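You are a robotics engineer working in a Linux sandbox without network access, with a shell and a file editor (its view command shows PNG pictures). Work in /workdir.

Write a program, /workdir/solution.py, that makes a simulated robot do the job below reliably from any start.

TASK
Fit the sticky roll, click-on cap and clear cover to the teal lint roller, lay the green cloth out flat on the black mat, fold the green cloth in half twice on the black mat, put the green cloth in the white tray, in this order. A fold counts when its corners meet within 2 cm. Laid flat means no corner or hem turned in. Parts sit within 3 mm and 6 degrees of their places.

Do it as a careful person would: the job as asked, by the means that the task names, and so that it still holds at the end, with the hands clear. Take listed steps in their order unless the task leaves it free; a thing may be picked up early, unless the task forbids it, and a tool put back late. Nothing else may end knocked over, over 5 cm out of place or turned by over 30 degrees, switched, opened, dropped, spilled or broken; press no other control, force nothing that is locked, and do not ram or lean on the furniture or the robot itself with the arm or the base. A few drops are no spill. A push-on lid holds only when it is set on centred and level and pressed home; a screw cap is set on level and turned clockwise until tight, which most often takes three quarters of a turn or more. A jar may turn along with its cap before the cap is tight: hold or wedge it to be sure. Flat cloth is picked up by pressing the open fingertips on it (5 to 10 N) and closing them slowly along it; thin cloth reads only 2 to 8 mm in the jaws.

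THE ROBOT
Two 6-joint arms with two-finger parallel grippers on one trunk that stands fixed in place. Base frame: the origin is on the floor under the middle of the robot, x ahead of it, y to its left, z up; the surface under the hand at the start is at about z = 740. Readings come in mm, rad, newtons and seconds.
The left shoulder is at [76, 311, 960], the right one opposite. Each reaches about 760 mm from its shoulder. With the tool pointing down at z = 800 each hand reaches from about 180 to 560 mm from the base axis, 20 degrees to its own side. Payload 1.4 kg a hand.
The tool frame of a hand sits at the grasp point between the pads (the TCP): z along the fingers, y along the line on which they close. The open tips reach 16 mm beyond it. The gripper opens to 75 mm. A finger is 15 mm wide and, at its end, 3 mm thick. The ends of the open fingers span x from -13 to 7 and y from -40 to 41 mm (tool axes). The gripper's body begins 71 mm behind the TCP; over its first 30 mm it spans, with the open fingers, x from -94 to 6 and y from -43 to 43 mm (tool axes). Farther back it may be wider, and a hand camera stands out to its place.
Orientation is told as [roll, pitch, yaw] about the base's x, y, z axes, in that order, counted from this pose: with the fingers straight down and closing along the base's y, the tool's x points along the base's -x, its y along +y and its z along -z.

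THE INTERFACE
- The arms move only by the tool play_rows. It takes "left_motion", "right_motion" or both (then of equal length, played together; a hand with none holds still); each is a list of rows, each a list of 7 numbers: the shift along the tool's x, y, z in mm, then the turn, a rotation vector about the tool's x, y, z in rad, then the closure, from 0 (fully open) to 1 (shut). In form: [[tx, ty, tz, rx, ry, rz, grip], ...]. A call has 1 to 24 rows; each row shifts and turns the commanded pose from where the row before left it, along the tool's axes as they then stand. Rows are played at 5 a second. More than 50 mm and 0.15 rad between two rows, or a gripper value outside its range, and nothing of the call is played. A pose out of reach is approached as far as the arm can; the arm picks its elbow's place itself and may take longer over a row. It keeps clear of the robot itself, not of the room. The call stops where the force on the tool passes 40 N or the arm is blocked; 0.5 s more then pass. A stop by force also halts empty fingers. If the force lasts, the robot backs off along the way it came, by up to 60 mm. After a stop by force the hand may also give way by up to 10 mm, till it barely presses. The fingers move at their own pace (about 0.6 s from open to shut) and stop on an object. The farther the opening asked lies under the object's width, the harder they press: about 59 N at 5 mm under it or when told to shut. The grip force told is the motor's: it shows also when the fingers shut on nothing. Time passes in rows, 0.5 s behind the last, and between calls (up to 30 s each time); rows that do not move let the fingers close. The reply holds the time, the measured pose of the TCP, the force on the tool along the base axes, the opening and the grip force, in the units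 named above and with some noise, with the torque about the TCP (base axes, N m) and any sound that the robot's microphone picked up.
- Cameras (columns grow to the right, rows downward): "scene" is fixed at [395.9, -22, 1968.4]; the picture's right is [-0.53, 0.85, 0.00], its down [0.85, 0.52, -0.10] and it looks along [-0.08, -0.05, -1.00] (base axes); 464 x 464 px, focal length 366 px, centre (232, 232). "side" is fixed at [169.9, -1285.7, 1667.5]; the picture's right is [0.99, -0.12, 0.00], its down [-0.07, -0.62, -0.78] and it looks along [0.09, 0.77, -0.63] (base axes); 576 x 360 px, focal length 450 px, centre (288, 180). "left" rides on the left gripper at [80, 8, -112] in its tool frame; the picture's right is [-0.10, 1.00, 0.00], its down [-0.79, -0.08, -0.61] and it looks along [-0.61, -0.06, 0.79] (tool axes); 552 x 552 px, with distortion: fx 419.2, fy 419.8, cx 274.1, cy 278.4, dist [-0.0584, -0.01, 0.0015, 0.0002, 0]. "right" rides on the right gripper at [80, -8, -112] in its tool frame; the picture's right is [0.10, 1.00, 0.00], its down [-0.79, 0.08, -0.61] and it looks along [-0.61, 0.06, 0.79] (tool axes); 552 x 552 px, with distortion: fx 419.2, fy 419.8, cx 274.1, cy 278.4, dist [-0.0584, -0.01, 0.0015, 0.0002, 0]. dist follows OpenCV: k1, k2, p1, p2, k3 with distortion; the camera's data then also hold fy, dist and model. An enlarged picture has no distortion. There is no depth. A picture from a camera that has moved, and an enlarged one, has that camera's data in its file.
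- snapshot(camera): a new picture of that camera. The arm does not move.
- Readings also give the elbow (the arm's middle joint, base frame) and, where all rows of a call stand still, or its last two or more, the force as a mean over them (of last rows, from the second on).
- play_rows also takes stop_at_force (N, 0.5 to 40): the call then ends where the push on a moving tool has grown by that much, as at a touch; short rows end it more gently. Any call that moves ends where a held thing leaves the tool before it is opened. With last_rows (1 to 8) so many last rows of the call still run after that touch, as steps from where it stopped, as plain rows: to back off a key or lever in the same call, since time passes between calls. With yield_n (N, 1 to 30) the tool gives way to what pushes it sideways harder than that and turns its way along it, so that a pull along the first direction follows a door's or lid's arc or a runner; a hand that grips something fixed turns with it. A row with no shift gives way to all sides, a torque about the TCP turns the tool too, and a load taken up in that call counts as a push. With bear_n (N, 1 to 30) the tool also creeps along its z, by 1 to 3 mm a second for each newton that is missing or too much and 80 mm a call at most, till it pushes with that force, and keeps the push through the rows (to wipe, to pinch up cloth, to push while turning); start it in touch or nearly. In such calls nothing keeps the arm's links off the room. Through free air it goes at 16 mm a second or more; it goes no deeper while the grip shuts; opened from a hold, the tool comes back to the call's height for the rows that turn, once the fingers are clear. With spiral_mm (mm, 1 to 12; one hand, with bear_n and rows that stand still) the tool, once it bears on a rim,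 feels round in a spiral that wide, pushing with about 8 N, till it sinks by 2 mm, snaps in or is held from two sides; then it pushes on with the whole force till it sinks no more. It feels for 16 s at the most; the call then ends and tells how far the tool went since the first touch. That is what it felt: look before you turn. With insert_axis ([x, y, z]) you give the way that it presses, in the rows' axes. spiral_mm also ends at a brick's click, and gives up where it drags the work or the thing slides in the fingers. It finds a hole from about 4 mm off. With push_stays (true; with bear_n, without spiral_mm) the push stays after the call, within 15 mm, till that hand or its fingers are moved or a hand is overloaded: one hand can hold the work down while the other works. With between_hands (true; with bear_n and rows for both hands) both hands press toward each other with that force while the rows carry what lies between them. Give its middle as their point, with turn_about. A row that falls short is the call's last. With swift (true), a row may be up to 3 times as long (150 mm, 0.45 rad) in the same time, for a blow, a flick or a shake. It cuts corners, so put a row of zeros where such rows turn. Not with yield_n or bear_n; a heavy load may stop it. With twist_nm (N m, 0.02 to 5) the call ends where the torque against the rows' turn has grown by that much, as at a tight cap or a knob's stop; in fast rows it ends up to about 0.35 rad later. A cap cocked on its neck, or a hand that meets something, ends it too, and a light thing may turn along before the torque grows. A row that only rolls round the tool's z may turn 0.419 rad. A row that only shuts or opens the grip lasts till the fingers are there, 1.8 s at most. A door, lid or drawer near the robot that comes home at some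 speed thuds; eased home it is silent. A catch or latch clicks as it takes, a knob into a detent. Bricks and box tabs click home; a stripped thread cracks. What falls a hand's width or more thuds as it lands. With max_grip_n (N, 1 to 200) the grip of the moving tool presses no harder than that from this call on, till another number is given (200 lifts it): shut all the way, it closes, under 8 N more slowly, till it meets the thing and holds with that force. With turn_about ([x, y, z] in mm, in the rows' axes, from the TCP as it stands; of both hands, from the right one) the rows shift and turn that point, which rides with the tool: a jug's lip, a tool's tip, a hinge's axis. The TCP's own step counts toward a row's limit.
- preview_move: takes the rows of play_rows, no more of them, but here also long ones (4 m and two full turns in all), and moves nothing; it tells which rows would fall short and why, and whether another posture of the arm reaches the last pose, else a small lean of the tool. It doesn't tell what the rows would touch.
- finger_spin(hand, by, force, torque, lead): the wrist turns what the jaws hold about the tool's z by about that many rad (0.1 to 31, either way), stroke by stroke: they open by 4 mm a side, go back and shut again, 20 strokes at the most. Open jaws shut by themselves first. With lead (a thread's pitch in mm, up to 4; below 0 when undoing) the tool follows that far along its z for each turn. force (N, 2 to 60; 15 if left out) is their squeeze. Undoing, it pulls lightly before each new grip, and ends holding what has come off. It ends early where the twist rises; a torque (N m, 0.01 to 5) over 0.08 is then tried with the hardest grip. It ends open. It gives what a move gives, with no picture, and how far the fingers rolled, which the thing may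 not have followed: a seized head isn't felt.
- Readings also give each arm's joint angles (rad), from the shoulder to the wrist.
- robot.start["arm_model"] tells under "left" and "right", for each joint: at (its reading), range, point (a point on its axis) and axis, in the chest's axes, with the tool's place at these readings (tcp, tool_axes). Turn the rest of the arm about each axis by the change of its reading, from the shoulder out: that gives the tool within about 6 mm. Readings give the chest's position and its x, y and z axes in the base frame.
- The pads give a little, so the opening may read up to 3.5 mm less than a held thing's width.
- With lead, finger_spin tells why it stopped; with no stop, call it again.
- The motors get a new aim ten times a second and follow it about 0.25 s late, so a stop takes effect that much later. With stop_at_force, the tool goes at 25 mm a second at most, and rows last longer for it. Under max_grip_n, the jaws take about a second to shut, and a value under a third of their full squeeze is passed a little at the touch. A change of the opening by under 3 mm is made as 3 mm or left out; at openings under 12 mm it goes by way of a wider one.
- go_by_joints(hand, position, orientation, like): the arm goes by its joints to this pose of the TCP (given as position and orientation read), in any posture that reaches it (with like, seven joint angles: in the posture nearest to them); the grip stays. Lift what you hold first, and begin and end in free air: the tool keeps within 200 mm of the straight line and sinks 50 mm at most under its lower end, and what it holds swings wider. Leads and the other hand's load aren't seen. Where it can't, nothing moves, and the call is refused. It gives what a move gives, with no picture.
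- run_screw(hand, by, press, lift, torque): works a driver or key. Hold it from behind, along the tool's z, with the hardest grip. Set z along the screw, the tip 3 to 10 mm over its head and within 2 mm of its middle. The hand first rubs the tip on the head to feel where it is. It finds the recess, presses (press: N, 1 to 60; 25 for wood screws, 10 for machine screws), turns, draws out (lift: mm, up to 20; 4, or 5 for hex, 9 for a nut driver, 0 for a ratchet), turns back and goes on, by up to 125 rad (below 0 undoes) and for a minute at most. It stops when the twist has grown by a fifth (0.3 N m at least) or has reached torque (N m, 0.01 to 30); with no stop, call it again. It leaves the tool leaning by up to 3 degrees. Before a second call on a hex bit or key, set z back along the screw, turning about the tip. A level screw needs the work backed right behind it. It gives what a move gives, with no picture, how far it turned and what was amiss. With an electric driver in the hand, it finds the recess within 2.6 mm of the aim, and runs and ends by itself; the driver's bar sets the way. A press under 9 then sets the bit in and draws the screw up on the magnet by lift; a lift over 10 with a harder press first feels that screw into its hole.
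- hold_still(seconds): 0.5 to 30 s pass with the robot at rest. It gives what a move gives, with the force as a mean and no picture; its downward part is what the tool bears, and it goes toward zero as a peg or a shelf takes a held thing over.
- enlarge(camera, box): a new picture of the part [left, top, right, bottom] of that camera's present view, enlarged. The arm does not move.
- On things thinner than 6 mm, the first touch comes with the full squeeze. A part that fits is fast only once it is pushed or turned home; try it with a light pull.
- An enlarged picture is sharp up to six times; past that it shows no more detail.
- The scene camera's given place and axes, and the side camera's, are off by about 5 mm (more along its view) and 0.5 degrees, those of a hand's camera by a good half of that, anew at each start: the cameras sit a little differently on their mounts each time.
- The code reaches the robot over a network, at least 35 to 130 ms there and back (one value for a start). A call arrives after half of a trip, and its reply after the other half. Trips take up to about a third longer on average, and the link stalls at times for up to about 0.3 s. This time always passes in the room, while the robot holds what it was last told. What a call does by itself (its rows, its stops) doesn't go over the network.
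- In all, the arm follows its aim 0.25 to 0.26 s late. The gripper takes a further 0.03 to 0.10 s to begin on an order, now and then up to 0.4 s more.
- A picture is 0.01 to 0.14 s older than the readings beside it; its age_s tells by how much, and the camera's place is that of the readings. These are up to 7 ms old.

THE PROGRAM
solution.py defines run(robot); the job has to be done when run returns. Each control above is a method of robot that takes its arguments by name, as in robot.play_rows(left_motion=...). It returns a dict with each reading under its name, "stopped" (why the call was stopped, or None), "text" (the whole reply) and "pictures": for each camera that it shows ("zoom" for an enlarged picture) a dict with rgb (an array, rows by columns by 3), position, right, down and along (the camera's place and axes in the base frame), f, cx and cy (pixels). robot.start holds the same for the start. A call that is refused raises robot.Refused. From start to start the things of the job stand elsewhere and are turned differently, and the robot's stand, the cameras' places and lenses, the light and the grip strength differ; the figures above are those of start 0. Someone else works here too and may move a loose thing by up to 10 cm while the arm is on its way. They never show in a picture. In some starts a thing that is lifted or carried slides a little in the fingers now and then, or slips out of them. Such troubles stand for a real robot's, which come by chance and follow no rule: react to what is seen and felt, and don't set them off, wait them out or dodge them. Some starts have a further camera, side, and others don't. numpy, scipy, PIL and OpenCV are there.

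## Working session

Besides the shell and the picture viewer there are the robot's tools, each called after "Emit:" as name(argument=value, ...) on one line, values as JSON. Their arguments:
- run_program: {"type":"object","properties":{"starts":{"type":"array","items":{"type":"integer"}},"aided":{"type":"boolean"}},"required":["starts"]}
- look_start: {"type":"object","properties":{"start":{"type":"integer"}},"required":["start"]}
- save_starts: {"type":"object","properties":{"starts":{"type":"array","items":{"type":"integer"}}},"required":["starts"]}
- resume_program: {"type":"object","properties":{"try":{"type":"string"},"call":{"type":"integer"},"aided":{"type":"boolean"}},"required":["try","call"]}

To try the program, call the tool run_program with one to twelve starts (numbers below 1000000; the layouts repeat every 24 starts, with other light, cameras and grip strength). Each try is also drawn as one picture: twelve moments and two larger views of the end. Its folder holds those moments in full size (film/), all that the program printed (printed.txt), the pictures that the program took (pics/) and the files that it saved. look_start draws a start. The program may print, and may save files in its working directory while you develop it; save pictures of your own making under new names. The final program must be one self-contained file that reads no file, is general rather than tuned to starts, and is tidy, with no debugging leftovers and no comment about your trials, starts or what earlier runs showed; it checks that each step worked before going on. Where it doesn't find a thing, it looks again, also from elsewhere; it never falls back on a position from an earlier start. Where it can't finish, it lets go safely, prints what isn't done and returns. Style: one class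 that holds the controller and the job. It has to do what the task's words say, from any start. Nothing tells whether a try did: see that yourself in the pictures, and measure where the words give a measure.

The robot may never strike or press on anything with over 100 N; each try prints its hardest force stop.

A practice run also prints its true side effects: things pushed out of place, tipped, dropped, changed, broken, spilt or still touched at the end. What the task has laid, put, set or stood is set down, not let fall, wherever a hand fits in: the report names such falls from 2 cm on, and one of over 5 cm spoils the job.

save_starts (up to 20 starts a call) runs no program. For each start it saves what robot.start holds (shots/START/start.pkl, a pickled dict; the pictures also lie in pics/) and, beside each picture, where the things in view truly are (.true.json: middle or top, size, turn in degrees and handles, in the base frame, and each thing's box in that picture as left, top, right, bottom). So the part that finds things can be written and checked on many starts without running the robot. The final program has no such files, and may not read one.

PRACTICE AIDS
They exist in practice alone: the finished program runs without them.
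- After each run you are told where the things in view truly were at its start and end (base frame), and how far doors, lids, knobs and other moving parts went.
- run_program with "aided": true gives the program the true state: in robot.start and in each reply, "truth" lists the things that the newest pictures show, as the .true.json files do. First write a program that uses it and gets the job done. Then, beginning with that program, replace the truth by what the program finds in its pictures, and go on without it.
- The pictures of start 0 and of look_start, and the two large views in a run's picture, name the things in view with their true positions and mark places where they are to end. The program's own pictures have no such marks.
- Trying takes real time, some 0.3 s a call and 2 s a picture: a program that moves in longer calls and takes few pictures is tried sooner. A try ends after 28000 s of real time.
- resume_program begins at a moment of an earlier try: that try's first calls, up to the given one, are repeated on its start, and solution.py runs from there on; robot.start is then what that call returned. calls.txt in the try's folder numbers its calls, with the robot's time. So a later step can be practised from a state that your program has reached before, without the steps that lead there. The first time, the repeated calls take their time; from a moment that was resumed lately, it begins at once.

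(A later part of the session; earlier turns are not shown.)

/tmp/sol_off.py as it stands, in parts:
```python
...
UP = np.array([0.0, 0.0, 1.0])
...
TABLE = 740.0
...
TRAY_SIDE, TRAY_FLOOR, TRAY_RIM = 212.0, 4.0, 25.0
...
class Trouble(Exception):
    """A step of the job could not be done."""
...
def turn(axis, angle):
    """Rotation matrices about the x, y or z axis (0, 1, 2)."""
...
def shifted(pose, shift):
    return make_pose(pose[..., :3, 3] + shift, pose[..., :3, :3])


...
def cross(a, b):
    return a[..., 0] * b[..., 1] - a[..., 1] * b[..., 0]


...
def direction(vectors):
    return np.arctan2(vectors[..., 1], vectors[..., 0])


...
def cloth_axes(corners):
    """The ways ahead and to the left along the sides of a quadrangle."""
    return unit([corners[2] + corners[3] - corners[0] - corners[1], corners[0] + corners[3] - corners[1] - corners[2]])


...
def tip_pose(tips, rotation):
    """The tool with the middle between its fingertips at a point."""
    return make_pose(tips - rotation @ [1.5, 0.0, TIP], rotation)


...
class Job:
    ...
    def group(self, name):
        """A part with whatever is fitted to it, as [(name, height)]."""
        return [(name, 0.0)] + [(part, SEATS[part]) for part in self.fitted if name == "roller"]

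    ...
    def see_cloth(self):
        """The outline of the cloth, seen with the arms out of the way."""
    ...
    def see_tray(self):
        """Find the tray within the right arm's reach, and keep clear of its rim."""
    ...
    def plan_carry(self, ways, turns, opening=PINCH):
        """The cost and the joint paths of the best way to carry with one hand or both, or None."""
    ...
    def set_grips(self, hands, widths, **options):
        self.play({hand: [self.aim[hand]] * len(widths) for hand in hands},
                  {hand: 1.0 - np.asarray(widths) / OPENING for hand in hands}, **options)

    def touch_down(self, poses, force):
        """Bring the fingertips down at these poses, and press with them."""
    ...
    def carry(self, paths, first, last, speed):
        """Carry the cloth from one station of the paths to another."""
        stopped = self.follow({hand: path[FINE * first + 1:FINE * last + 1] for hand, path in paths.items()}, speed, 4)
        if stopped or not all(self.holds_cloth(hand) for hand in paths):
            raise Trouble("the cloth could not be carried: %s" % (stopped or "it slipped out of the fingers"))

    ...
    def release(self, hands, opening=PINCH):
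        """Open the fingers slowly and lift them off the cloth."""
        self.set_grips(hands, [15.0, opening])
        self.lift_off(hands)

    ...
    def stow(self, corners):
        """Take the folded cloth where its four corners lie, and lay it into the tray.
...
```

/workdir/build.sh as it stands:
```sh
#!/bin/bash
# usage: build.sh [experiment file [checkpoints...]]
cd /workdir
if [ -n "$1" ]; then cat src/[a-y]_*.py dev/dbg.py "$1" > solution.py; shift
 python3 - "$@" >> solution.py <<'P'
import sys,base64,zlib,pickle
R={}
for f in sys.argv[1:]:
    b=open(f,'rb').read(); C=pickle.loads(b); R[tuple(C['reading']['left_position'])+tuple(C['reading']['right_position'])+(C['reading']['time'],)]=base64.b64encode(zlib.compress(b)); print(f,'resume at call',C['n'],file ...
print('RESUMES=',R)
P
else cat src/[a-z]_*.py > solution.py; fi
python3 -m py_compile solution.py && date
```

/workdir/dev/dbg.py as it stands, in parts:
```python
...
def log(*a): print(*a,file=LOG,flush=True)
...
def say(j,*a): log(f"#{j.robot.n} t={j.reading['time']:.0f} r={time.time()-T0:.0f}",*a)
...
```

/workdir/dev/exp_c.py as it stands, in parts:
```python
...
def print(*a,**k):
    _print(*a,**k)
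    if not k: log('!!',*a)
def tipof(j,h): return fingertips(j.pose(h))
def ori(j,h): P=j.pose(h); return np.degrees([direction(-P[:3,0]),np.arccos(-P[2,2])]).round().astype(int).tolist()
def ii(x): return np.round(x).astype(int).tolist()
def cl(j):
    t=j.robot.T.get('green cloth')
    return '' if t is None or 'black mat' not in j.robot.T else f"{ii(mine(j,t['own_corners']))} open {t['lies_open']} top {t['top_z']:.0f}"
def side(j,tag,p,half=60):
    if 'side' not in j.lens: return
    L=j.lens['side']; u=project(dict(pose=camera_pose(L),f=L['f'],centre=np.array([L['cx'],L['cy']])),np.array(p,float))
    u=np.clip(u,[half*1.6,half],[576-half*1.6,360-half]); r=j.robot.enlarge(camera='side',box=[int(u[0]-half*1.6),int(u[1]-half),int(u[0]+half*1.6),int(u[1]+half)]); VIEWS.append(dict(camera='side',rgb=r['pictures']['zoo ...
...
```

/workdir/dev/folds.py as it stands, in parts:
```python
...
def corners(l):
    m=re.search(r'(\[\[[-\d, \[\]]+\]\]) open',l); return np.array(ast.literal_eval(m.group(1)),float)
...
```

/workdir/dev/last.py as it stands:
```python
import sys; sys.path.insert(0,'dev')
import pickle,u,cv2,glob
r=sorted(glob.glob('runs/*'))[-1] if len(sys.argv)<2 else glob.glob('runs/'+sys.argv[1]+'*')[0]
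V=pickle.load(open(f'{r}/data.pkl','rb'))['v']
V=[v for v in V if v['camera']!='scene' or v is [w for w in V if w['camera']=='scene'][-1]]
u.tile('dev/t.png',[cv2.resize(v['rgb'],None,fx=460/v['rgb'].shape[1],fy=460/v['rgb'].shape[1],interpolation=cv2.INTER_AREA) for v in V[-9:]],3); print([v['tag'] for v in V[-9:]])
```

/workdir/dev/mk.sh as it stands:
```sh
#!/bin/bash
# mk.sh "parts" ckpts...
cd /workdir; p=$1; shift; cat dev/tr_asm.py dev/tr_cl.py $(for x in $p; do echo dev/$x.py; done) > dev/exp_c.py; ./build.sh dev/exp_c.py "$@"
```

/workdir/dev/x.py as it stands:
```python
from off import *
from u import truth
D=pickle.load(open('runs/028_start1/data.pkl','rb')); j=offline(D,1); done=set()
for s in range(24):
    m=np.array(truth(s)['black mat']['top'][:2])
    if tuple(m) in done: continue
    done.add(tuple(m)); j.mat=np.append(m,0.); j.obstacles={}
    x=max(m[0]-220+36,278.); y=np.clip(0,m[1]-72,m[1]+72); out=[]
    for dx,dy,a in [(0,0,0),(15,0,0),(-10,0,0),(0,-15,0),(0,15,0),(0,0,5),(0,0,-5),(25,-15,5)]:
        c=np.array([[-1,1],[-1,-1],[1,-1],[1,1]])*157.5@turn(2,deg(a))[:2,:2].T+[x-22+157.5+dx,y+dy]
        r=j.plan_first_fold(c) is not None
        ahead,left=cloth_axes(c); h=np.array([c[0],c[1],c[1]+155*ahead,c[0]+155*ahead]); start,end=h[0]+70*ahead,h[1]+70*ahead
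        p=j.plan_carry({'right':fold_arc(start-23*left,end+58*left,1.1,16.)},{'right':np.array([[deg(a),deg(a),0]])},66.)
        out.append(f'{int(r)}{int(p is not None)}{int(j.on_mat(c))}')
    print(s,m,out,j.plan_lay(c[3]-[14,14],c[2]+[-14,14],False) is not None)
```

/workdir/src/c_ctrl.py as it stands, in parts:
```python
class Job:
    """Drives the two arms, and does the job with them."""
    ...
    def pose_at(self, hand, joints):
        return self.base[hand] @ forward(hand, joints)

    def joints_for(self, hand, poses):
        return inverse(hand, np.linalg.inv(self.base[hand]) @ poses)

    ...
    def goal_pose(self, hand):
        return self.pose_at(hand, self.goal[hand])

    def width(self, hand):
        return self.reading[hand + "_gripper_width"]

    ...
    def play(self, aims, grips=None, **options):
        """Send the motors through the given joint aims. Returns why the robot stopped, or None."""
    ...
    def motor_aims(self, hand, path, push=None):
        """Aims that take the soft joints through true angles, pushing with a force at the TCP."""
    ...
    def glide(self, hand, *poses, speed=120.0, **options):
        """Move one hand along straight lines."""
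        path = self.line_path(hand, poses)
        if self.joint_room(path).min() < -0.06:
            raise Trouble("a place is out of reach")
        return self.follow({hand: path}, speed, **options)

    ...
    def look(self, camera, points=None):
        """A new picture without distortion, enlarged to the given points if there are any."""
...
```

View /workdir/dev/t.png

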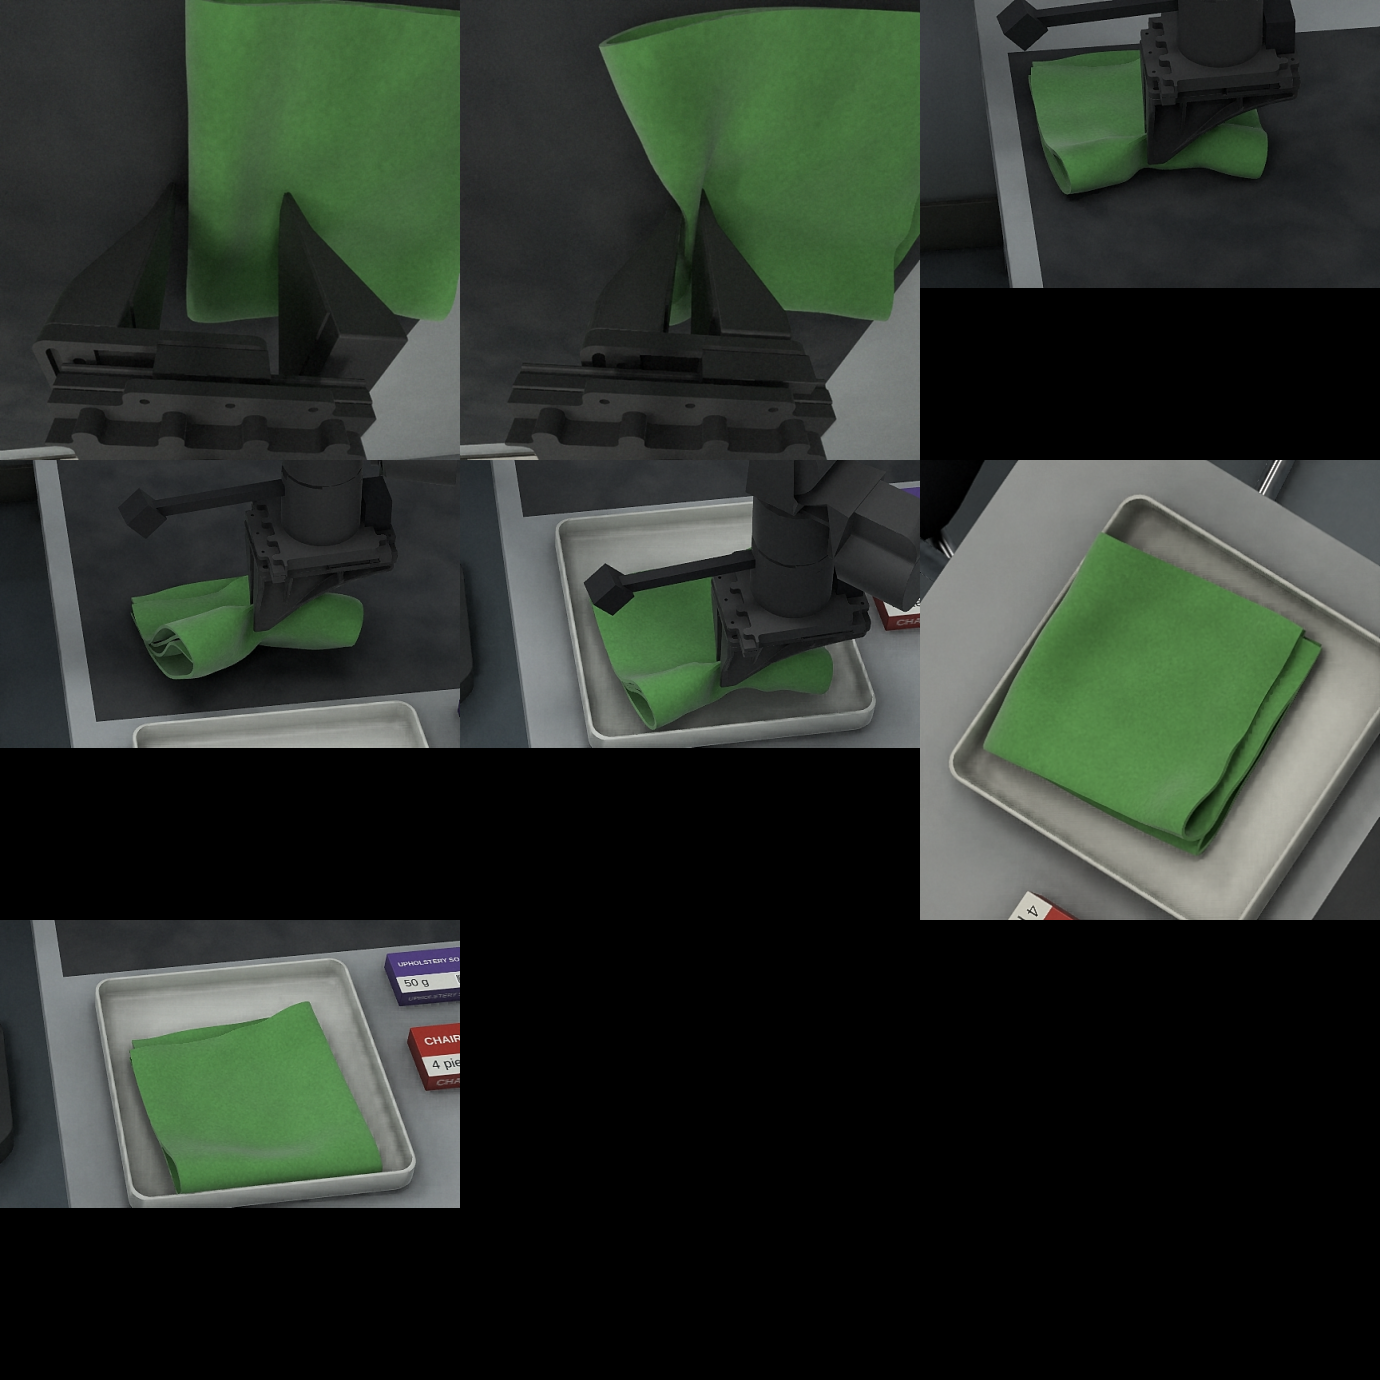

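```bash
cd /workdir && cat > dev/m_st.py <<'E'
def stow2(self, corners, opening=50., gap=7., slope=0.1, keep=1.0, force=8., lift=60., share=0.5, pics=False, stop=50., speed=120., out=22.):
    self.see_tray(); log('VARIANT',opening,gap,slope,keep,force,lift,share)
    ahead, leftward = cloth_axes(corners); h='right'
    edge = corners[1] + share*(corners[2]-corners[1])
    a = edge + (opening/2-gap)*leftward
    held = a + keep*(opening/2-4)*leftward
    ta, tl = turn(2,self.tray[2])[:2,:2].T
    end = self.tray[:2] - stop*tl + (share-.5)*155*ta
    way = np.array([[*held,4,0],[*(held-8*leftward),25,0],[*(held-40*leftward),lift,0],[*(end+210*tl),lift,1],[*(end+25*tl),lift,1],[*(end+8*tl),40,1],[*end,TRAY_FLOOR+out,1]])+[0,0,TABLE,0]
    plan = self.plan_carry({h: way}, {h: np.array([[direction(ahead), self.tray[2], 0.0]])})
    if plan is None: raise Trouble("the tray is out of reach")
    lean = Rotation.from_rotvec(np.cross(UP, np.append(-slope*leftward, 0.0))).as_matrix()
    R = lean @ self.pose_at(h, plan[1][h][0])[:3,:3]
    self.set_grips([h],[opening],max_grip_n=200)
    self.touch_down({h: tip_pose(np.append(a,TABLE+4.),R)}, force); say(self,' down',ii(tipof(self,h)),cl(self))
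    if pics: self.look(h)
    if keep:
        path=self.joints_for(h,tip_pose(np.array([np.append(a+(held-a)*s,TABLE+4.) for s in (.25,.5,.75,1.,1.,1.)]),R))
        self.play({h:self.motor_aims(h,path,-force*UP)},{h:np.ones(6)},max_grip_n=50)
    self.set_grips([h],[0.],max_grip_n=50); say(self," pinch ['stow']",self.width(h),ii(tipof(self,h)),ori(self,h),cl(self))
    if pics: self.look(h); side(self,'p',[*a,760],30)
    self.carry(plan[1],0,3,speed)
    if pics: side(self,'p',[*(end+290*tl),760],40)
    self.carry(plan[1],3,6,speed)
    if pics: side(self,'p',[*self.tray[:2],760],45)
    self.release(plan[1],35.)
    self.see_cloth()
    if pics: side(self,'p',[*self.tray[:2],760],45)
Job.stow=stow2
E
cat > dev/e13.py <<'E'
@guarded
def run(j):
    j.stow(j.extra['c'],opening=40.,gap=10.,slope=0.,keep=0.,force=8.)
E
dev/mk.sh "m_f2 m_st e13" runs/062_start0/ck_f2.pkl runs/063_start21/ck_f2.pkl
cat > dev/sd.py <<'P'
import sys,glob,re,ast,numpy as np,itertools
np.set_printoptions(precision=0,suppress=True,linewidth=200)
# change of each layer's corner against the bottom one during the stow
for f in sorted(sum([glob.glob('/workdir/runs/'+p+'/log.txt') for p in sys.argv[1:]],[])):
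    L=open(f).read().split('\n')
    for k,l in enumerate(L):
        if not l.startswith('VARIANT'): continue
        rows=[]
        for m in L[k+1:]:
            if ' open ' in m: rows.append(m)
            if ' SEE ' in m or m.startswith('VARIANT'): break
        C=[np.array(ast.literal_eval(re.search(r'(\[\[[-\d, \[\]]+\]\]) open',l).group(1)),float) for l in rows]; o=np.argsort(C[0][:,2]); C=[c[o] for c in C]
        rel=lambda c:(c[1:,:2]-c[0,:2])
        sp=lambda c:max(np.linalg.norm((a-b)[:2]) for a,b in itertools.combinations(c,2))
        w=re.search(r"\] ([\d.]+) \[(.*?)\]",rows[1]); s=f"{f[14:-8]:12}{l[8:]:34} w{w.group(1)} z{w.group(2)[-3:]}"
        for c in (C[1],C[-1]): d=(rel(c)-rel(C[0])).astype(int); s+=f" | x{d[:,0].tolist()} y{d[:,1].tolist()}".replace(', ',' ').ljust(28)
        print(s,f'{sp(C[0]):.0f}->{sp(C[-1]):.0f}',C[-1].mean(0)[:2], 'STOP' if any('stopped' in m for m in L[k:k+12]) else '')
P
```

```text
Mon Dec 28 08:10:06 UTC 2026runs/062_start0/ck_f2.pkl resume at call 261
runs/063_start21/ck_f2.pkl resume at call 352
```

Emit:
resume_program(try="062_start0", call=261, aided=true)

```text
start 0: the program ran to its end; ended at 462 s after 15 calls; force stops 0; side effects: none; picture: runs/065_start0/film.png
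truly, at the start (base frame, mm): teal lint roller middle [488.0, 79.0, 832.0], turned -100.0 degrees; sticky roll middle [644.0, 99.0, 790.0], turned -118.0 degrees; clear cover middle [478.0, 184.0, 800.0], turned -87.0 degrees; click-on cap middle [652.0, 204.0, 746.0], turned 73.0 degrees; green cloth middle [329.0, 167.0, 762.0], its own corners [[237.0, 199.0, 747.0], [329.0, 122.0, 741.0], [275.0, 91.0, 776.0], [427.0, 289.0, 746.0]], 23% lying open; black mat top [475.0, -205.0, 740.0], turned -90.0 degrees; cloth tray top [385.0, -585.0, 744.0], turned -90.0 degrees
truly, at the end (base frame, mm): teal lint roller middle [483.0, 439.0, 832.0], turned -54.0 degrees; clear cover middle [484.0, 440.0, 874.0], turned -50.0 degrees; green cloth middle [379.0, -580.0, 752.0], its own corners [[292.0, -527.0, 756.0], [301.0, -505.0, 754.0], [298.0, -511.0, 750.0], [300.0, -509.0, 747.0]], 27% lying open; black mat top [475.0, -205.0, 740.0], turned -90.0 degrees; cloth tray top [385.0, -585.0, 744.0], turned -90.0 degrees; white tray middle [385.0, -585.0, 752.0], turned -90.0 degrees
```

Emit:
resume_program(try="063_start21", call=352, aided=true)

```text
start 21: the program ran to its end; ended at 652 s after 15 calls; force stops 0; side effects: none; picture: runs/066_start21/film.png
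truly, at the start (base frame, mm): teal lint roller middle [490.0, 96.0, 832.0], turned -78.0 degrees; sticky roll middle [697.0, 91.0, 790.0], turned 96.0 degrees; clear cover middle [603.0, 72.0, 800.0], turned -51.0 degrees; click-on cap middle [537.0, 201.0, 746.0], turned 129.0 degrees; green cloth middle [345.0, 120.0, 763.0], its own corners [[259.0, 162.0, 743.0], [342.0, 78.0, 741.0], [270.0, 74.0, 766.0], [437.0, 245.0, 744.0]], 23% lying open; black mat top [475.0, -205.0, 740.0], turned -90.0 degrees; cloth tray top [385.0, -585.0, 744.0], turned -90.0 degrees
truly, at the end (base frame, mm): teal lint roller middle [498.0, 336.0, 832.0], turned -47.0 degrees; clear cover middle [497.0, 335.0, 874.0], turned -21.0 degrees; green cloth middle [382.0, -578.0, 753.0], its own corners [[305.0, -505.0, 759.0], [298.0, -514.0, 756.0], [297.0, -508.0, 751.0], [301.0, -530.0, 760.0]], 26% lying open; black mat top [475.0, -205.0, 740.0], turned -90.0 degrees; cloth tray top [385.0, -585.0, 744.0], turned -90.0 degrees; white tray middle [385.0, -585.0, 752.0], turned -90.0 degrees
```

```bash
cd /workdir; python3 dev/sd.py '06[4-9]*'; cat > dev/e13.py <<'E'
@guarded
def run(j):
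    j.stow(j.extra['c'],opening=50.,gap=7.,slope=0.1,keep=1.,force=8.)
E
dev/mk.sh "m_f2 m_st e13" runs/062_start0/ck_f2.pkl runs/063_start21/ck_f2.pkl
```

```text
065_start0  40.0 10.0 0.0 0.0 8.0 60.0 0.5     w7.6 z745 | x[1 0 -3] y[0 -1 -7]      | x[1 -1 -9] y[3 -4 -14]    14->23 [ 291. -512.] 
066_start21 40.0 10.0 0.0 0.0 8.0 60.0 0.5     w6.0 z747 | x[0 0 0] y[1 1 -4]        | x[1 0 -2] y[0 -5 -10]     20->25 [ 302. -512.] 
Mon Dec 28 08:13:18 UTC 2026runs/062_start0/ck_f2.pkl resume at call 261
runs/063_start21/ck_f2.pkl resume at call 352
```

Emit:
resume_program(try="062_start0", call=261, aided=true)

```text
start 0: the program ran to its end; ended at 463 s after 16 calls; force stops 0; side effects: none; picture: runs/067_start0/film.png
truly, at the start (base frame, mm): teal lint roller middle [488.0, 79.0, 832.0], turned -100.0 degrees; sticky roll middle [644.0, 99.0, 790.0], turned -118.0 degrees; clear cover middle [478.0, 184.0, 800.0], turned -87.0 degrees; click-on cap middle [652.0, 204.0, 746.0], turned 73.0 degrees; green cloth middle [329.0, 167.0, 762.0], its own corners [[237.0, 199.0, 747.0], [329.0, 122.0, 741.0], [275.0, 91.0, 776.0], [427.0, 289.0, 746.0]], 23% lying open; black mat top [475.0, -205.0, 740.0], turned -90.0 degrees; cloth tray top [385.0, -585.0, 744.0], turned -90.0 degrees
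truly, at the end (base frame, mm): teal lint roller middle [483.0, 439.0, 832.0], turned -54.0 degrees; clear cover middle [484.0, 440.0, 874.0], turned -50.0 degrees; green cloth middle [382.0, -590.0, 753.0], its own corners [[302.0, -528.0, 758.0], [304.0, -515.0, 753.0], [299.0, -530.0, 751.0], [301.0, -515.0, 746.0]], 25% lying open; black mat top [475.0, -205.0, 740.0], turned -90.0 degrees; cloth tray top [385.0, -585.0, 744.0], turned -90.0 degrees; white tray middle [385.0, -585.0, 752.0], turned -90.0 degrees
```

Emit:
resume_program(try="063_start21", call=352, aided=true)

```text
start 21: the program ran to its end; ended at 653 s after 16 calls; force stops 0; side effects: none; picture: runs/068_start21/film.png
truly, at the start (base frame, mm): teal lint roller middle [490.0, 96.0, 832.0], turned -78.0 degrees; sticky roll middle [697.0, 91.0, 790.0], turned 96.0 degrees; clear cover middle [603.0, 72.0, 800.0], turned -51.0 degrees; click-on cap middle [537.0, 201.0, 746.0], turned 129.0 degrees; green cloth middle [345.0, 120.0, 763.0], its own corners [[259.0, 162.0, 743.0], [342.0, 78.0, 741.0], [270.0, 74.0, 766.0], [437.0, 245.0, 744.0]], 23% lying open; black mat top [475.0, -205.0, 740.0], turned -90.0 degrees; cloth tray top [385.0, -585.0, 744.0], turned -90.0 degrees
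truly, at the end (base frame, mm): teal lint roller middle [498.0, 336.0, 832.0], turned -47.0 degrees; clear cover middle [497.0, 335.0, 874.0], turned -21.0 degrees; green cloth middle [393.0, -588.0, 753.0], its own corners [[332.0, -501.0, 760.0], [323.0, -510.0, 755.0], [321.0, -500.0, 751.0], [327.0, -525.0, 760.0]], 26% lying open; black mat top [475.0, -205.0, 740.0], turned -90.0 degrees; cloth tray top [385.0, -585.0, 744.0], turned -90.0 degrees; white tray middle [385.0, -585.0, 752.0], turned -90.0 degrees
```

```bash
cd /workdir; python3 dev/sd.py '06[4-9]*'; cut -c1-200 runs/06[5-8]*/log.txt
```

```text
065_start0  40.0 10.0 0.0 0.0 8.0 60.0 0.5     w7.6 z745 | x[1 0 -3] y[0 -1 -7]      | x[1 -1 -9] y[3 -4 -14]    14->23 [ 291. -512.] 
066_start21 40.0 10.0 0.0 0.0 8.0 60.0 0.5     w6.0 z747 | x[0 0 0] y[1 1 -4]        | x[1 0 -2] y[0 -5 -10]     20->25 [ 302. -512.] 
067_start0  50.0 7.0 0.1 1.0 8.0 60.0 0.5      w6.5 z745 | x[0 -1 0] y[0 0 -3]       | x[1 1 0] y[-10 -8 -10]    14->16 [ 294. -521.] 
068_start21 50.0 7.0 0.1 1.0 8.0 60.0 0.5      w6.7 z747 | x[0 0 3] y[1 0 -3]        | x[2 3 0] y[-4 -9 -13]     20->26 [ 327. -507.] 
#263 t=430 r=7 tray [ -91.4 -379.5] 0.0
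VARIANT 40.0 10.0 0.0 0.0 8.0 60.0 0.5
#268 t=445 r=15  down [340, -131, 745] [[268, 9, 755], [269, 20, 748], [264, 7, 746], [267, 12, 742]] open 0.26 top 773
#269 t=447 r=19  pinch ['stow'] 7.6 [341, -129, 745] [-2, 4] [[262, -7, 754], [266, 10, 749], [262, -2, 747], [264, 3, 743]] open 0.25 top 774
#270 t=451 r=26   carry 3 [(6.1, [378, -424, 798])] [[289, -331, 752], [294, -311, 749], [290, -323, 746], [293, -318, 742]] open 0.22 top 820
#271 t=454 r=33   carry 6 [(6.1, [378, -633, 765])] [[285, -525, 756], [294, -504, 754], [292, -510, 751], [293, -508, 747]] open 0.25 top 787
#273 t=457 r=38  released [[285, -525, 756], [294, -504, 754], [291, -510, 750], [293, -508, 747]] open 0.27 top 779
#276 t=461 r=41 SEE A=26.3 sides [168, 160, 157, 166] stray 9.8 [[285, -525, 756], [294, -504, 754], [291, -510, 750], [293, -508, 747]] open 0.27 top 779
#354 t=622 r=44 tray [ -86.4 -379.9] 0.0
VARIANT 40.0 10.0 0.0 0.0 8.0 60.0 0.5
#359 t=636 r=53  down [358, -138, 746] [[272, 5, 755], [264, -9, 752], [264, -3, 747], [271, -15, 756]] open 0.27 top 779
#360 t=638 r=55  pinch ['stow'] 6.0 [358, -135, 747] [4, 5] [[272, -3, 756], [264, -17, 751], [264, -12, 746], [271, -28, 756]] open 0.25 top 786
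#361 t=642 r=63   carry 3 [(5.8, [391, -419, 800])] [[305, -311, 755], [297, -322, 752], [297, -317, 747], [302, -334, 754]] open 0.21 top 831
#362 t=645 r=70   carry 6 [(5.8, [392, -627, 767])] [[306, -503, 759], [299, -512, 756], [298, -506, 751], [303, -527, 760]] open 0.24 top 800
#364 t=648 r=75  released [[306, -503, 759], [299, -512, 756], [298, -506, 751], [303, -528, 760]] open 0.26 top 779
#367 t=652 r=78 SEE A=25.5 sides [166, 154, 160, 159] stray 4.3 [[306, -503, 759], [299, -512, 756], [298, -506, 751], [303, -528, 760]] open 0.26 top 779
#263 t=430 r=7 tray [ -91.4 -379.5] 0.0
VARIANT 50.0 7.0 0.1 1.0 8.0 60.0 0.5
#268 t=445 r=14  down [340, -125, 742] [[268, 9, 755], [269, 20, 748], [264, 7, 746], [267, 12, 742]] open 0.26 top 773
#270 t=448 r=20  pinch ['stow'] 6.5 [345, -109, 745] [-2, 6] [[266, 0, 754], [266, 14, 748], [262, 1, 746], [265, 6, 742]] open 0.23 top 779
#271 t=452 r=28   carry 3 [(6.5, [377, -423, 797])] [[291, -337, 753], [291, -324, 747], [289, -338, 746], [291, -332, 743]] open 0.21 top 829
#272 t=456 r=35   carry 6 [(6.5, [380, -633, 764])] [[295, -527, 758], [297, -514, 753], [292, -529, 751], [294, -515, 746]] open 0.22 top 796
#274 t=459 r=40  released [[295, -527, 758], [297, -514, 753], [292, -529, 751], [294, -514, 746]] open 0.25 top 778
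#277 t=462 r=43 SEE A=25.1 sides [164, 157, 156, 158] stray 4.3 [[295, -527, 758], [297, -514, 753], [292, -529, 751], [294, -514, 746]] open 0.25 top 778
#354 t=622 r=7 tray [ -86.4 -379.9] 0.0
VARIANT 50.0 7.0 0.1 1.0 8.0 60.0 0.5
#359 t=636 r=14  down [356, -131, 744] [[272, 5, 755], [264, -9, 752], [264, -3, 747], [271, -15, 756]] open 0.27 top 778
#361 t=639 r=18  pinch ['stow'] 6.7 [354, -118, 747] [4, 6] [[274, 1, 755], [266, -12, 751], [266, -7, 747], [276, -22, 755]] open 0.23 top 784
#362 t=644 r=26   carry 3 [(6.5, [393, -418, 799])] [[330, -304, 755], [320, -317, 752], [321, -311, 747], [328, -328, 755]] open 0.2 top 825
#363 t=647 r=32   carry 6 [(6.5, [394, -629, 766])] [[333, -499, 761], [323, -508, 755], [322, -498, 751], [329, -523, 760]] open 0.23 top 791
#365 t=650 r=36  released [[333, -499, 760], [324, -508, 755], [322, -498, 751], [329, -523, 760]] open 0.26 top 779
#368 t=653 r=38 SEE A=25.3 sides [167, 152, 160, 159] stray 4.3 [[333, -499, 760], [324, -508, 755], [322, -498, 751], [329, -523, 760]] open 0.26 top 779
```

```bash
cd /workdir && cat > dev/e13.py <<'E'
@guarded
def run(j):
    j.stow(j.extra['c'],opening=50.,gap=7.,slope=0.1,keep=1.8,force=8.)
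E
dev/mk.sh "m_f2 m_st e13" runs/062_start0/ck_f2.pkl runs/063_start21/ck_f2.pkl
```

```text
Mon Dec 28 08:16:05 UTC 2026runs/062_start0/ck_f2.pkl resume at call 261
runs/063_start21/ck_f2.pkl resume at call 352
```

Emit:
resume_program(try="062_start0", call=261, aided=true)

```text
start 0: the program ran to its end; ended at 463 s after 16 calls; force stops 0; side effects: none; picture: runs/069_start0/film.png
truly, at the start (base frame, mm): teal lint roller middle [488.0, 79.0, 832.0], turned -100.0 degrees; sticky roll middle [644.0, 99.0, 790.0], turned -118.0 degrees; clear cover middle [478.0, 184.0, 800.0], turned -87.0 degrees; click-on cap middle [652.0, 204.0, 746.0], turned 73.0 degrees; green cloth middle [329.0, 167.0, 762.0], its own corners [[237.0, 199.0, 747.0], [329.0, 122.0, 741.0], [275.0, 91.0, 776.0], [427.0, 289.0, 746.0]], 23% lying open; black mat top [475.0, -205.0, 740.0], turned -90.0 degrees; cloth tray top [385.0, -585.0, 744.0], turned -90.0 degrees
truly, at the end (base frame, mm): teal lint roller middle [483.0, 439.0, 832.0], turned -54.0 degrees; clear cover middle [484.0, 440.0, 874.0], turned -50.0 degrees; green cloth middle [387.0, -589.0, 753.0], its own corners [[304.0, -527.0, 758.0], [310.0, -512.0, 753.0], [308.0, -519.0, 750.0], [309.0, -516.0, 747.0]], 26% lying open; black mat top [475.0, -205.0, 740.0], turned -90.0 degrees; cloth tray top [385.0, -585.0, 744.0], turned -90.0 degrees; white tray middle [385.0, -585.0, 752.0], turned -90.0 degrees
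```

Emit:
resume_program(try="063_start21", call=352, aided=true)

```text
start 21: the program ran to its end; ended at 654 s after 16 calls; force stops 0; side effects: none; picture: runs/070_start21/film.png
truly, at the start (base frame, mm): teal lint roller middle [490.0, 96.0, 832.0], turned -78.0 degrees; sticky roll middle [697.0, 91.0, 790.0], turned 96.0 degrees; clear cover middle [603.0, 72.0, 800.0], turned -51.0 degrees; click-on cap middle [537.0, 201.0, 746.0], turned 129.0 degrees; green cloth middle [345.0, 120.0, 763.0], its own corners [[259.0, 162.0, 743.0], [342.0, 78.0, 741.0], [270.0, 74.0, 766.0], [437.0, 245.0, 744.0]], 23% lying open; black mat top [475.0, -205.0, 740.0], turned -90.0 degrees; cloth tray top [385.0, -585.0, 744.0], turned -90.0 degrees
truly, at the end (base frame, mm): teal lint roller middle [498.0, 336.0, 832.0], turned -47.0 degrees; clear cover middle [497.0, 335.0, 874.0], turned -21.0 degrees; green cloth middle [394.0, -591.0, 753.0], its own corners [[333.0, -504.0, 760.0], [323.0, -514.0, 755.0], [321.0, -504.0, 751.0], [327.0, -529.0, 760.0]], 26% lying open; black mat top [475.0, -205.0, 740.0], turned -90.0 degrees; cloth tray top [385.0, -585.0, 744.0], turned -90.0 degrees; white tray middle [385.0, -585.0, 752.0], turned -90.0 degrees
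```

```bash
cd /workdir && python3 - <<'P'
s=open('dev/m_st.py').read()
s=s.replace("    plan = self.plan_carry(","""    if lift>120: way=np.array([[*held,4,0],[*(held+5*leftward),25,0],[*(held+70*leftward),lift,0],[*(end+115*tl),lift,1],[*(end+105*tl),135,1],[*(end+45*tl),75,1],[*end,TRAY_FLOOR+out,1]])+[0,0,TABLE,0]
    plan = self.plan_carry(""")
open('dev/m_st.py','w').write(s)
P
cat > dev/e13.py <<'E'
@guarded
def run(j):
    j.stow(j.extra['c'],opening=50.,gap=7.,slope=0.1,keep=1.,force=8.,lift=190.,pics=True)
E
dev/mk.sh "m_f2 m_st e13" runs/062_start0/ck_f2.pkl runs/063_start21/ck_f2.pkl
```

```text
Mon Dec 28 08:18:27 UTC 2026runs/062_start0/ck_f2.pkl resume at call 261
runs/063_start21/ck_f2.pkl resume at call 352
```

Emit:
resume_program(try="062_start0", call=261, aided=true)

```text
start 0: the program ran to its end; ended at 468 s after 23 calls; force stops 0; side effects: none; picture: runs/071_start0/film.png
truly, at the start (base frame, mm): teal lint roller middle [488.0, 79.0, 832.0], turned -100.0 degrees; sticky roll middle [644.0, 99.0, 790.0], turned -118.0 degrees; clear cover middle [478.0, 184.0, 800.0], turned -87.0 degrees; click-on cap middle [652.0, 204.0, 746.0], turned 73.0 degrees; green cloth middle [329.0, 167.0, 762.0], its own corners [[237.0, 199.0, 747.0], [329.0, 122.0, 741.0], [275.0, 91.0, 776.0], [427.0, 289.0, 746.0]], 23% lying open; black mat top [475.0, -205.0, 740.0], turned -90.0 degrees; cloth tray top [385.0, -585.0, 744.0], turned -90.0 degrees
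truly, at the end (base frame, mm): teal lint roller middle [483.0, 439.0, 832.0], turned -54.0 degrees; clear cover middle [484.0, 440.0, 874.0], turned -50.0 degrees; green cloth middle [392.0, -589.0, 753.0], its own corners [[310.0, -523.0, 757.0], [316.0, -508.0, 753.0], [316.0, -520.0, 748.0], [319.0, -527.0, 746.0]], 26% lying open; black mat top [475.0, -205.0, 740.0], turned -90.0 degrees; cloth tray top [385.0, -585.0, 744.0], turned -90.0 degrees; white tray middle [385.0, -585.0, 752.0], turned -90.0 degrees
```

Emit:
resume_program(try="063_start21", call=352, aided=true)

```text
start 21: the program ran to its end; ended at 658 s after 23 calls; force stops 0; side effects: none; picture: runs/072_start21/film.png
truly, at the start (base frame, mm): teal lint roller middle [490.0, 96.0, 832.0], turned -78.0 degrees; sticky roll middle [697.0, 91.0, 790.0], turned 96.0 degrees; clear cover middle [603.0, 72.0, 800.0], turned -51.0 degrees; click-on cap middle [537.0, 201.0, 746.0], turned 129.0 degrees; green cloth middle [345.0, 120.0, 763.0], its own corners [[259.0, 162.0, 743.0], [342.0, 78.0, 741.0], [270.0, 74.0, 766.0], [437.0, 245.0, 744.0]], 23% lying open; black mat top [475.0, -205.0, 740.0], turned -90.0 degrees; cloth tray top [385.0, -585.0, 744.0], turned -90.0 degrees
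truly, at the end (base frame, mm): teal lint roller middle [498.0, 336.0, 832.0], turned -47.0 degrees; clear cover middle [497.0, 335.0, 874.0], turned -21.0 degrees; green cloth middle [397.0, -595.0, 754.0], its own corners [[340.0, -502.0, 759.0], [325.0, -520.0, 755.0], [320.0, -528.0, 750.0], [336.0, -525.0, 760.0]], 27% lying open; black mat top [475.0, -205.0, 740.0], turned -90.0 degrees; cloth tray top [385.0, -585.0, 744.0], turned -90.0 degrees; white tray middle [385.0, -585.0, 752.0], turned -90.0 degrees
```

```bash
cd /workdir; python3 dev/sd.py '06[4-9]*' '07*'; cut -c1-200 runs/069*/log.txt runs/07*/log.txt; python3 dev/last.py
```

```text
065_start0  40.0 10.0 0.0 0.0 8.0 60.0 0.5     w7.6 z745 | x[1 0 -3] y[0 -1 -7]      | x[1 -1 -9] y[3 -4 -14]    14->23 [ 291. -512.] 
066_start21 40.0 10.0 0.0 0.0 8.0 60.0 0.5     w6.0 z747 | x[0 0 0] y[1 1 -4]        | x[1 0 -2] y[0 -5 -10]     20->25 [ 302. -512.] 
067_start0  50.0 7.0 0.1 1.0 8.0 60.0 0.5      w6.5 z745 | x[0 -1 0] y[0 0 -3]       | x[1 1 0] y[-10 -8 -10]    14->16 [ 294. -521.] 
068_start21 50.0 7.0 0.1 1.0 8.0 60.0 0.5      w6.7 z747 | x[0 0 3] y[1 0 -3]        | x[2 3 0] y[-4 -9 -13]     20->26 [ 327. -507.] 
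069_start0  50.0 7.0 0.1 1.8 8.0 60.0 0.5      w6.5 z744 | x[1 0 0] y[0 1 1]         | x[2 -1 -6] y[2 -4 -8]     14->16 [ 301. -518.] 
070_start21 50.0 7.0 0.1 1.8 8.0 60.0 0.5      w7.2 z747 | x[0 1 3] y[1 0 -2]        | x[2 4 0] y[-4 -8 -13]     20->26 [ 327. -511.] 
071_start0  50.0 7.0 0.1 1.0 8.0 190.0 0.5     w6.5 z745 | x[1 0 0] y[0 1 0]         | x[0 -5 -10] y[12 11 7]    14->19 [ 308. -518.] 
072_start21 50.0 7.0 0.1 1.0 8.0 190.0 0.5     w6.7 z747 | x[1 1 4] y[1 0 -3]        | x[4 11 9] y[14 18 15]     20->32 [ 332. -517.] 
#263 t=430 r=7 tray [ -91.4 -379.5] 0.0
VARIANT 50.0 7.0 0.1 1.8 8.0 60.0 0.5
#268 t=445 r=15  down [339, -124, 742] [[268, 9, 755], [269, 20, 748], [264, 7, 746], [267, 12, 742]] open 0.26 top 773
#270 t=448 r=20  pinch ['stow'] 6.5 [340, -99, 744] [-2, 5] [[264, 8, 754], [265, 19, 748], [261, 5, 746], [263, 10, 742]] open 0.22 top 781
#271 t=453 r=28   carry 3 [(6.5, [377, -421, 797])] [[299, -331, 754], [299, -320, 747], [296, -334, 745], [298, -330, 742]] open 0.2 top 828
#272 t=456 r=35   carry 6 [(6.5, [379, -633, 764])] [[298, -526, 758], [303, -511, 753], [301, -519, 750], [302, -516, 747]] open 0.23 top 795
#274 t=459 r=39  released [[297, -526, 758], [303, -511, 753], [301, -518, 750], [302, -515, 747]] open 0.26 top 776
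#277 t=462 r=42 SEE A=25.9 sides [166, 158, 157, 164] stray 7.4 [[297, -526, 758], [303, -511, 753], [301, -518, 750], [302, -515, 747]] open 0.26 top 776
#354 t=622 r=7 tray [ -86.4 -379.9] 0.0
VARIANT 50.0 7.0 0.1 1.8 8.0 60.0 0.5
#359 t=637 r=15  down [356, -131, 744] [[272, 5, 755], [264, -9, 752], [264, -3, 747], [271, -15, 756]] open 0.27 top 778
#361 t=639 r=24  pinch ['stow'] 7.2 [353, -111, 747] [4, 4] [[278, 9, 755], [269, -4, 751], [269, 1, 746], [279, -13, 755]] open 0.23 top 780
#362 t=644 r=36   carry 3 [(6.7, [393, -419, 800])] [[331, -305, 755], [321, -318, 752], [322, -312, 747], [330, -328, 755]] open 0.2 top 826
#363 t=647 r=44   carry 6 [(6.7, [395, -631, 767])] [[333, -503, 761], [324, -512, 755], [322, -502, 751], [330, -526, 760]] open 0.23 top 793
#365 t=650 r=49  released [[334, -502, 760], [324, -512, 755], [322, -502, 751], [329, -527, 760]] open 0.26 top 778
#368 t=654 r=52 SEE A=25.2 sides [166, 151, 161, 159] stray 4.4 [[334, -502, 760], [324, -512, 755], [322, -502, 751], [329, -527, 760]] open 0.26 top 778
#263 t=430 r=7 tray [ -91.4 -379.5] 0.0
VARIANT 50.0 7.0 0.1 1.0 8.0 190.0 0.5
#268 t=445 r=15  down [339, -123, 742] [[268, 9, 755], [269, 20, 748], [264, 7, 746], [267, 12, 742]] open 0.26 top 773
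#271 t=448 r=21  pinch ['stow'] 6.5 [338, -110, 745] [-2, 5] [[266, 5, 754], [267, 17, 748], [263, 3, 745], [265, 8, 742]] open 0.24 top 777
#275 t=456 r=36   carry 3 [(6.5, [378, -517, 927])] [[308, -509, 818], [313, -506, 800], [322, -525, 793], [331, -540, 784]] open 0.11 top 959
#277 t=460 r=42   carry 6 [(6.5, [380, -633, 764])] [[304, -522, 757], [309, -507, 753], [309, -519, 748], [312, -526, 746]] open 0.23 top 796
#280 t=463 r=47  released [[303, -522, 757], [309, -507, 753], [309, -519, 748], [312, -526, 746]] open 0.26 top 777
#283 t=467 r=50 SEE A=26.1 sides [171, 157, 154, 165] stray 8.2 [[303, -522, 757], [309, -507, 753], [309, -519, 748], [312, -526, 746]] open 0.26 top 777
#354 t=622 r=7 tray [ -86.4 -379.9] 0.0
VARIANT 50.0 7.0 0.1 1.0 8.0 190.0 0.5
#359 t=637 r=14  down [356, -131, 744] [[272, 5, 755], [264, -9, 752], [264, -3, 747], [271, -15, 756]] open 0.27 top 778
#362 t=640 r=20  pinch ['stow'] 6.7 [354, -118, 747] [4, 5] [[275, 2, 755], [267, -11, 751], [266, -6, 747], [277, -21, 755]] open 0.23 top 783
#366 t=648 r=35   carry 3 [(6.5, [391, -514, 929])] [[335, -496, 792], [323, -515, 795], [325, -532, 778], [333, -495, 819]] open 0.1 top 955
#368 t=651 r=42   carry 6 [(6.5, [393, -628, 768])] [[341, -500, 759], [326, -519, 755], [322, -526, 750], [340, -522, 760]] open 0.23 top 796
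#371 t=654 r=47  released [[341, -500, 759], [326, -518, 755], [322, -526, 750], [338, -523, 760]] open 0.27 top 784
#374 t=658 r=50 SEE A=25.3 sides [180, 157, 149, 153] stray 12.1 [[341, -500, 759], [326, -518, 755], [322, -526, 750], [338, -523, 760]] open 0.27 top 784
['360 ', '363 ', '364 p', '367 p', '369 p', '374 see_cloth', '375 p']
```

```bash
cd /workdir && cat > dev/e13.py <<'E'
@guarded
def run(j):
    j.stow(j.extra['c'],opening=50.,gap=7.,slope=0.1,keep=1.2,force=8.,lift=105.,share=.46)
E
dev/mk.sh "m_f2 m_st e13" runs/062_start0/ck_f2.pkl runs/063_start21/ck_f2.pkl
```

```text
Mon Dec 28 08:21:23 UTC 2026runs/062_start0/ck_f2.pkl resume at call 261
runs/063_start21/ck_f2.pkl resume at call 352
```

Emit:
resume_program(try="062_start0", call=261, aided=true)

```text
start 0: the program ran to its end; ended at 463 s after 16 calls; force stops 0; side effects: none; picture: runs/073_start0/film.png
truly, at the start (base frame, mm): teal lint roller middle [488.0, 79.0, 832.0], turned -100.0 degrees; sticky roll middle [644.0, 99.0, 790.0], turned -118.0 degrees; clear cover middle [478.0, 184.0, 800.0], turned -87.0 degrees; click-on cap middle [652.0, 204.0, 746.0], turned 73.0 degrees; green cloth middle [329.0, 167.0, 762.0], its own corners [[237.0, 199.0, 747.0], [329.0, 122.0, 741.0], [275.0, 91.0, 776.0], [427.0, 289.0, 746.0]], 23% lying open; black mat top [475.0, -205.0, 740.0], turned -90.0 degrees; cloth tray top [385.0, -585.0, 744.0], turned -90.0 degrees
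truly, at the end (base frame, mm): teal lint roller middle [483.0, 439.0, 832.0], turned -54.0 degrees; clear cover middle [484.0, 440.0, 874.0], turned -50.0 degrees; green cloth middle [387.0, -607.0, 753.0], its own corners [[308.0, -542.0, 757.0], [316.0, -523.0, 753.0], [313.0, -532.0, 750.0], [314.0, -530.0, 747.0]], 27% lying open; black mat top [475.0, -205.0, 740.0], turned -90.0 degrees; cloth tray top [385.0, -585.0, 744.0], turned -90.0 degrees; white tray middle [385.0, -585.0, 752.0], turned -90.0 degrees
```

Emit:
resume_program(try="063_start21", call=352, aided=true)

```text
start 21: the program ran to its end; ended at 654 s after 16 calls; force stops 0; side effects: none; picture: runs/074_start21/film.png
truly, at the start (base frame, mm): teal lint roller middle [490.0, 96.0, 832.0], turned -78.0 degrees; sticky roll middle [697.0, 91.0, 790.0], turned 96.0 degrees; clear cover middle [603.0, 72.0, 800.0], turned -51.0 degrees; click-on cap middle [537.0, 201.0, 746.0], turned 129.0 degrees; green cloth middle [345.0, 120.0, 763.0], its own corners [[259.0, 162.0, 743.0], [342.0, 78.0, 741.0], [270.0, 74.0, 766.0], [437.0, 245.0, 744.0]], 23% lying open; black mat top [475.0, -205.0, 740.0], turned -90.0 degrees; cloth tray top [385.0, -585.0, 744.0], turned -90.0 degrees
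truly, at the end (base frame, mm): teal lint roller middle [498.0, 336.0, 832.0], turned -47.0 degrees; clear cover middle [497.0, 335.0, 874.0], turned -21.0 degrees; green cloth middle [387.0, -606.0, 754.0], its own corners [[319.0, -524.0, 759.0], [310.0, -534.0, 757.0], [309.0, -528.0, 752.0], [314.0, -554.0, 759.0]], 27% lying open; black mat top [475.0, -205.0, 740.0], turned -90.0 degrees; cloth tray top [385.0, -585.0, 744.0], turned -90.0 degrees; white tray middle [385.0, -585.0, 752.0], turned -90.0 degrees
```

```bash
cd /workdir && python3 - <<'P'
s=open('dev/m_st.py').read()
s=s.replace("out=22.)","out=22.,back=0.)").replace("    self.release(plan[1],35.)","""    if back: self.glide(h,shifted(self.goal_pose(h),np.append(back*tl,-8.)),speed=60.); say(self,' back',cl(self))
    self.release(plan[1],35.)""").replace("force,lift,share)","force,lift,share,back)")
open('dev/m_st.py','w').write(s)
P
cat > dev/e13.py <<'E'
@guarded
def run(j):
    j.stow(j.extra['c'],opening=50.,gap=7.,slope=0.1,keep=1.2,force=8.,lift=55.,share=.46,back=22.,stop=62.)
E
dev/mk.sh "m_f2 m_st e13" runs/062_start0/ck_f2.pkl runs/063_start21/ck_f2.pkl
```

```text
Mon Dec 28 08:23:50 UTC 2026runs/062_start0/ck_f2.pkl resume at call 261
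runs/063_start21/ck_f2.pkl resume at call 352
```

Emit:
resume_program(try="062_start0", call=261, aided=true)

```text
start 0: the program ran to its end; ended at 464 s after 17 calls; force stops 0; side effects: none; picture: runs/075_start0/film.png
truly, at the start (base frame, mm): teal lint roller middle [488.0, 79.0, 832.0], turned -100.0 degrees; sticky roll middle [644.0, 99.0, 790.0], turned -118.0 degrees; clear cover middle [478.0, 184.0, 800.0], turned -87.0 degrees; click-on cap middle [652.0, 204.0, 746.0], turned 73.0 degrees; green cloth middle [329.0, 167.0, 762.0], its own corners [[237.0, 199.0, 747.0], [329.0, 122.0, 741.0], [275.0, 91.0, 776.0], [427.0, 289.0, 746.0]], 23% lying open; black mat top [475.0, -205.0, 740.0], turned -90.0 degrees; cloth tray top [385.0, -585.0, 744.0], turned -90.0 degrees
truly, at the end (base frame, mm): teal lint roller middle [483.0, 439.0, 832.0], turned -54.0 degrees; clear cover middle [484.0, 440.0, 874.0], turned -50.0 degrees; green cloth middle [388.0, -577.0, 752.0], its own corners [[312.0, -508.0, 758.0], [317.0, -496.0, 753.0], [313.0, -500.0, 750.0], [314.0, -500.0, 747.0]], 26% lying open; black mat top [475.0, -205.0, 740.0], turned -90.0 degrees; cloth tray top [385.0, -585.0, 744.0], turned -90.0 degrees; white tray middle [385.0, -585.0, 752.0], turned -90.0 degrees
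```

Emit:
resume_program(try="063_start21", call=352, aided=true)

```text
start 21: the program ran to its end; ended at 655 s after 17 calls; force stops 0; side effects: none; picture: runs/076_start21/film.png
truly, at the start (base frame, mm): teal lint roller middle [490.0, 96.0, 832.0], turned -78.0 degrees; sticky roll middle [697.0, 91.0, 790.0], turned 96.0 degrees; clear cover middle [603.0, 72.0, 800.0], turned -51.0 degrees; click-on cap middle [537.0, 201.0, 746.0], turned 129.0 degrees; green cloth middle [345.0, 120.0, 763.0], its own corners [[259.0, 162.0, 743.0], [342.0, 78.0, 741.0], [270.0, 74.0, 766.0], [437.0, 245.0, 744.0]], 23% lying open; black mat top [475.0, -205.0, 740.0], turned -90.0 degrees; cloth tray top [385.0, -585.0, 744.0], turned -90.0 degrees
truly, at the end (base frame, mm): teal lint roller middle [498.0, 336.0, 832.0], turned -47.0 degrees; clear cover middle [497.0, 335.0, 874.0], turned -21.0 degrees; green cloth middle [392.0, -579.0, 753.0], its own corners [[329.0, -495.0, 759.0], [319.0, -502.0, 756.0], [318.0, -492.0, 751.0], [321.0, -525.0, 759.0]], 26% lying open; black mat top [475.0, -205.0, 740.0], turned -90.0 degrees; cloth tray top [385.0, -585.0, 744.0], turned -90.0 degrees; white tray middle [385.0, -585.0, 752.0], turned -90.0 degrees
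```

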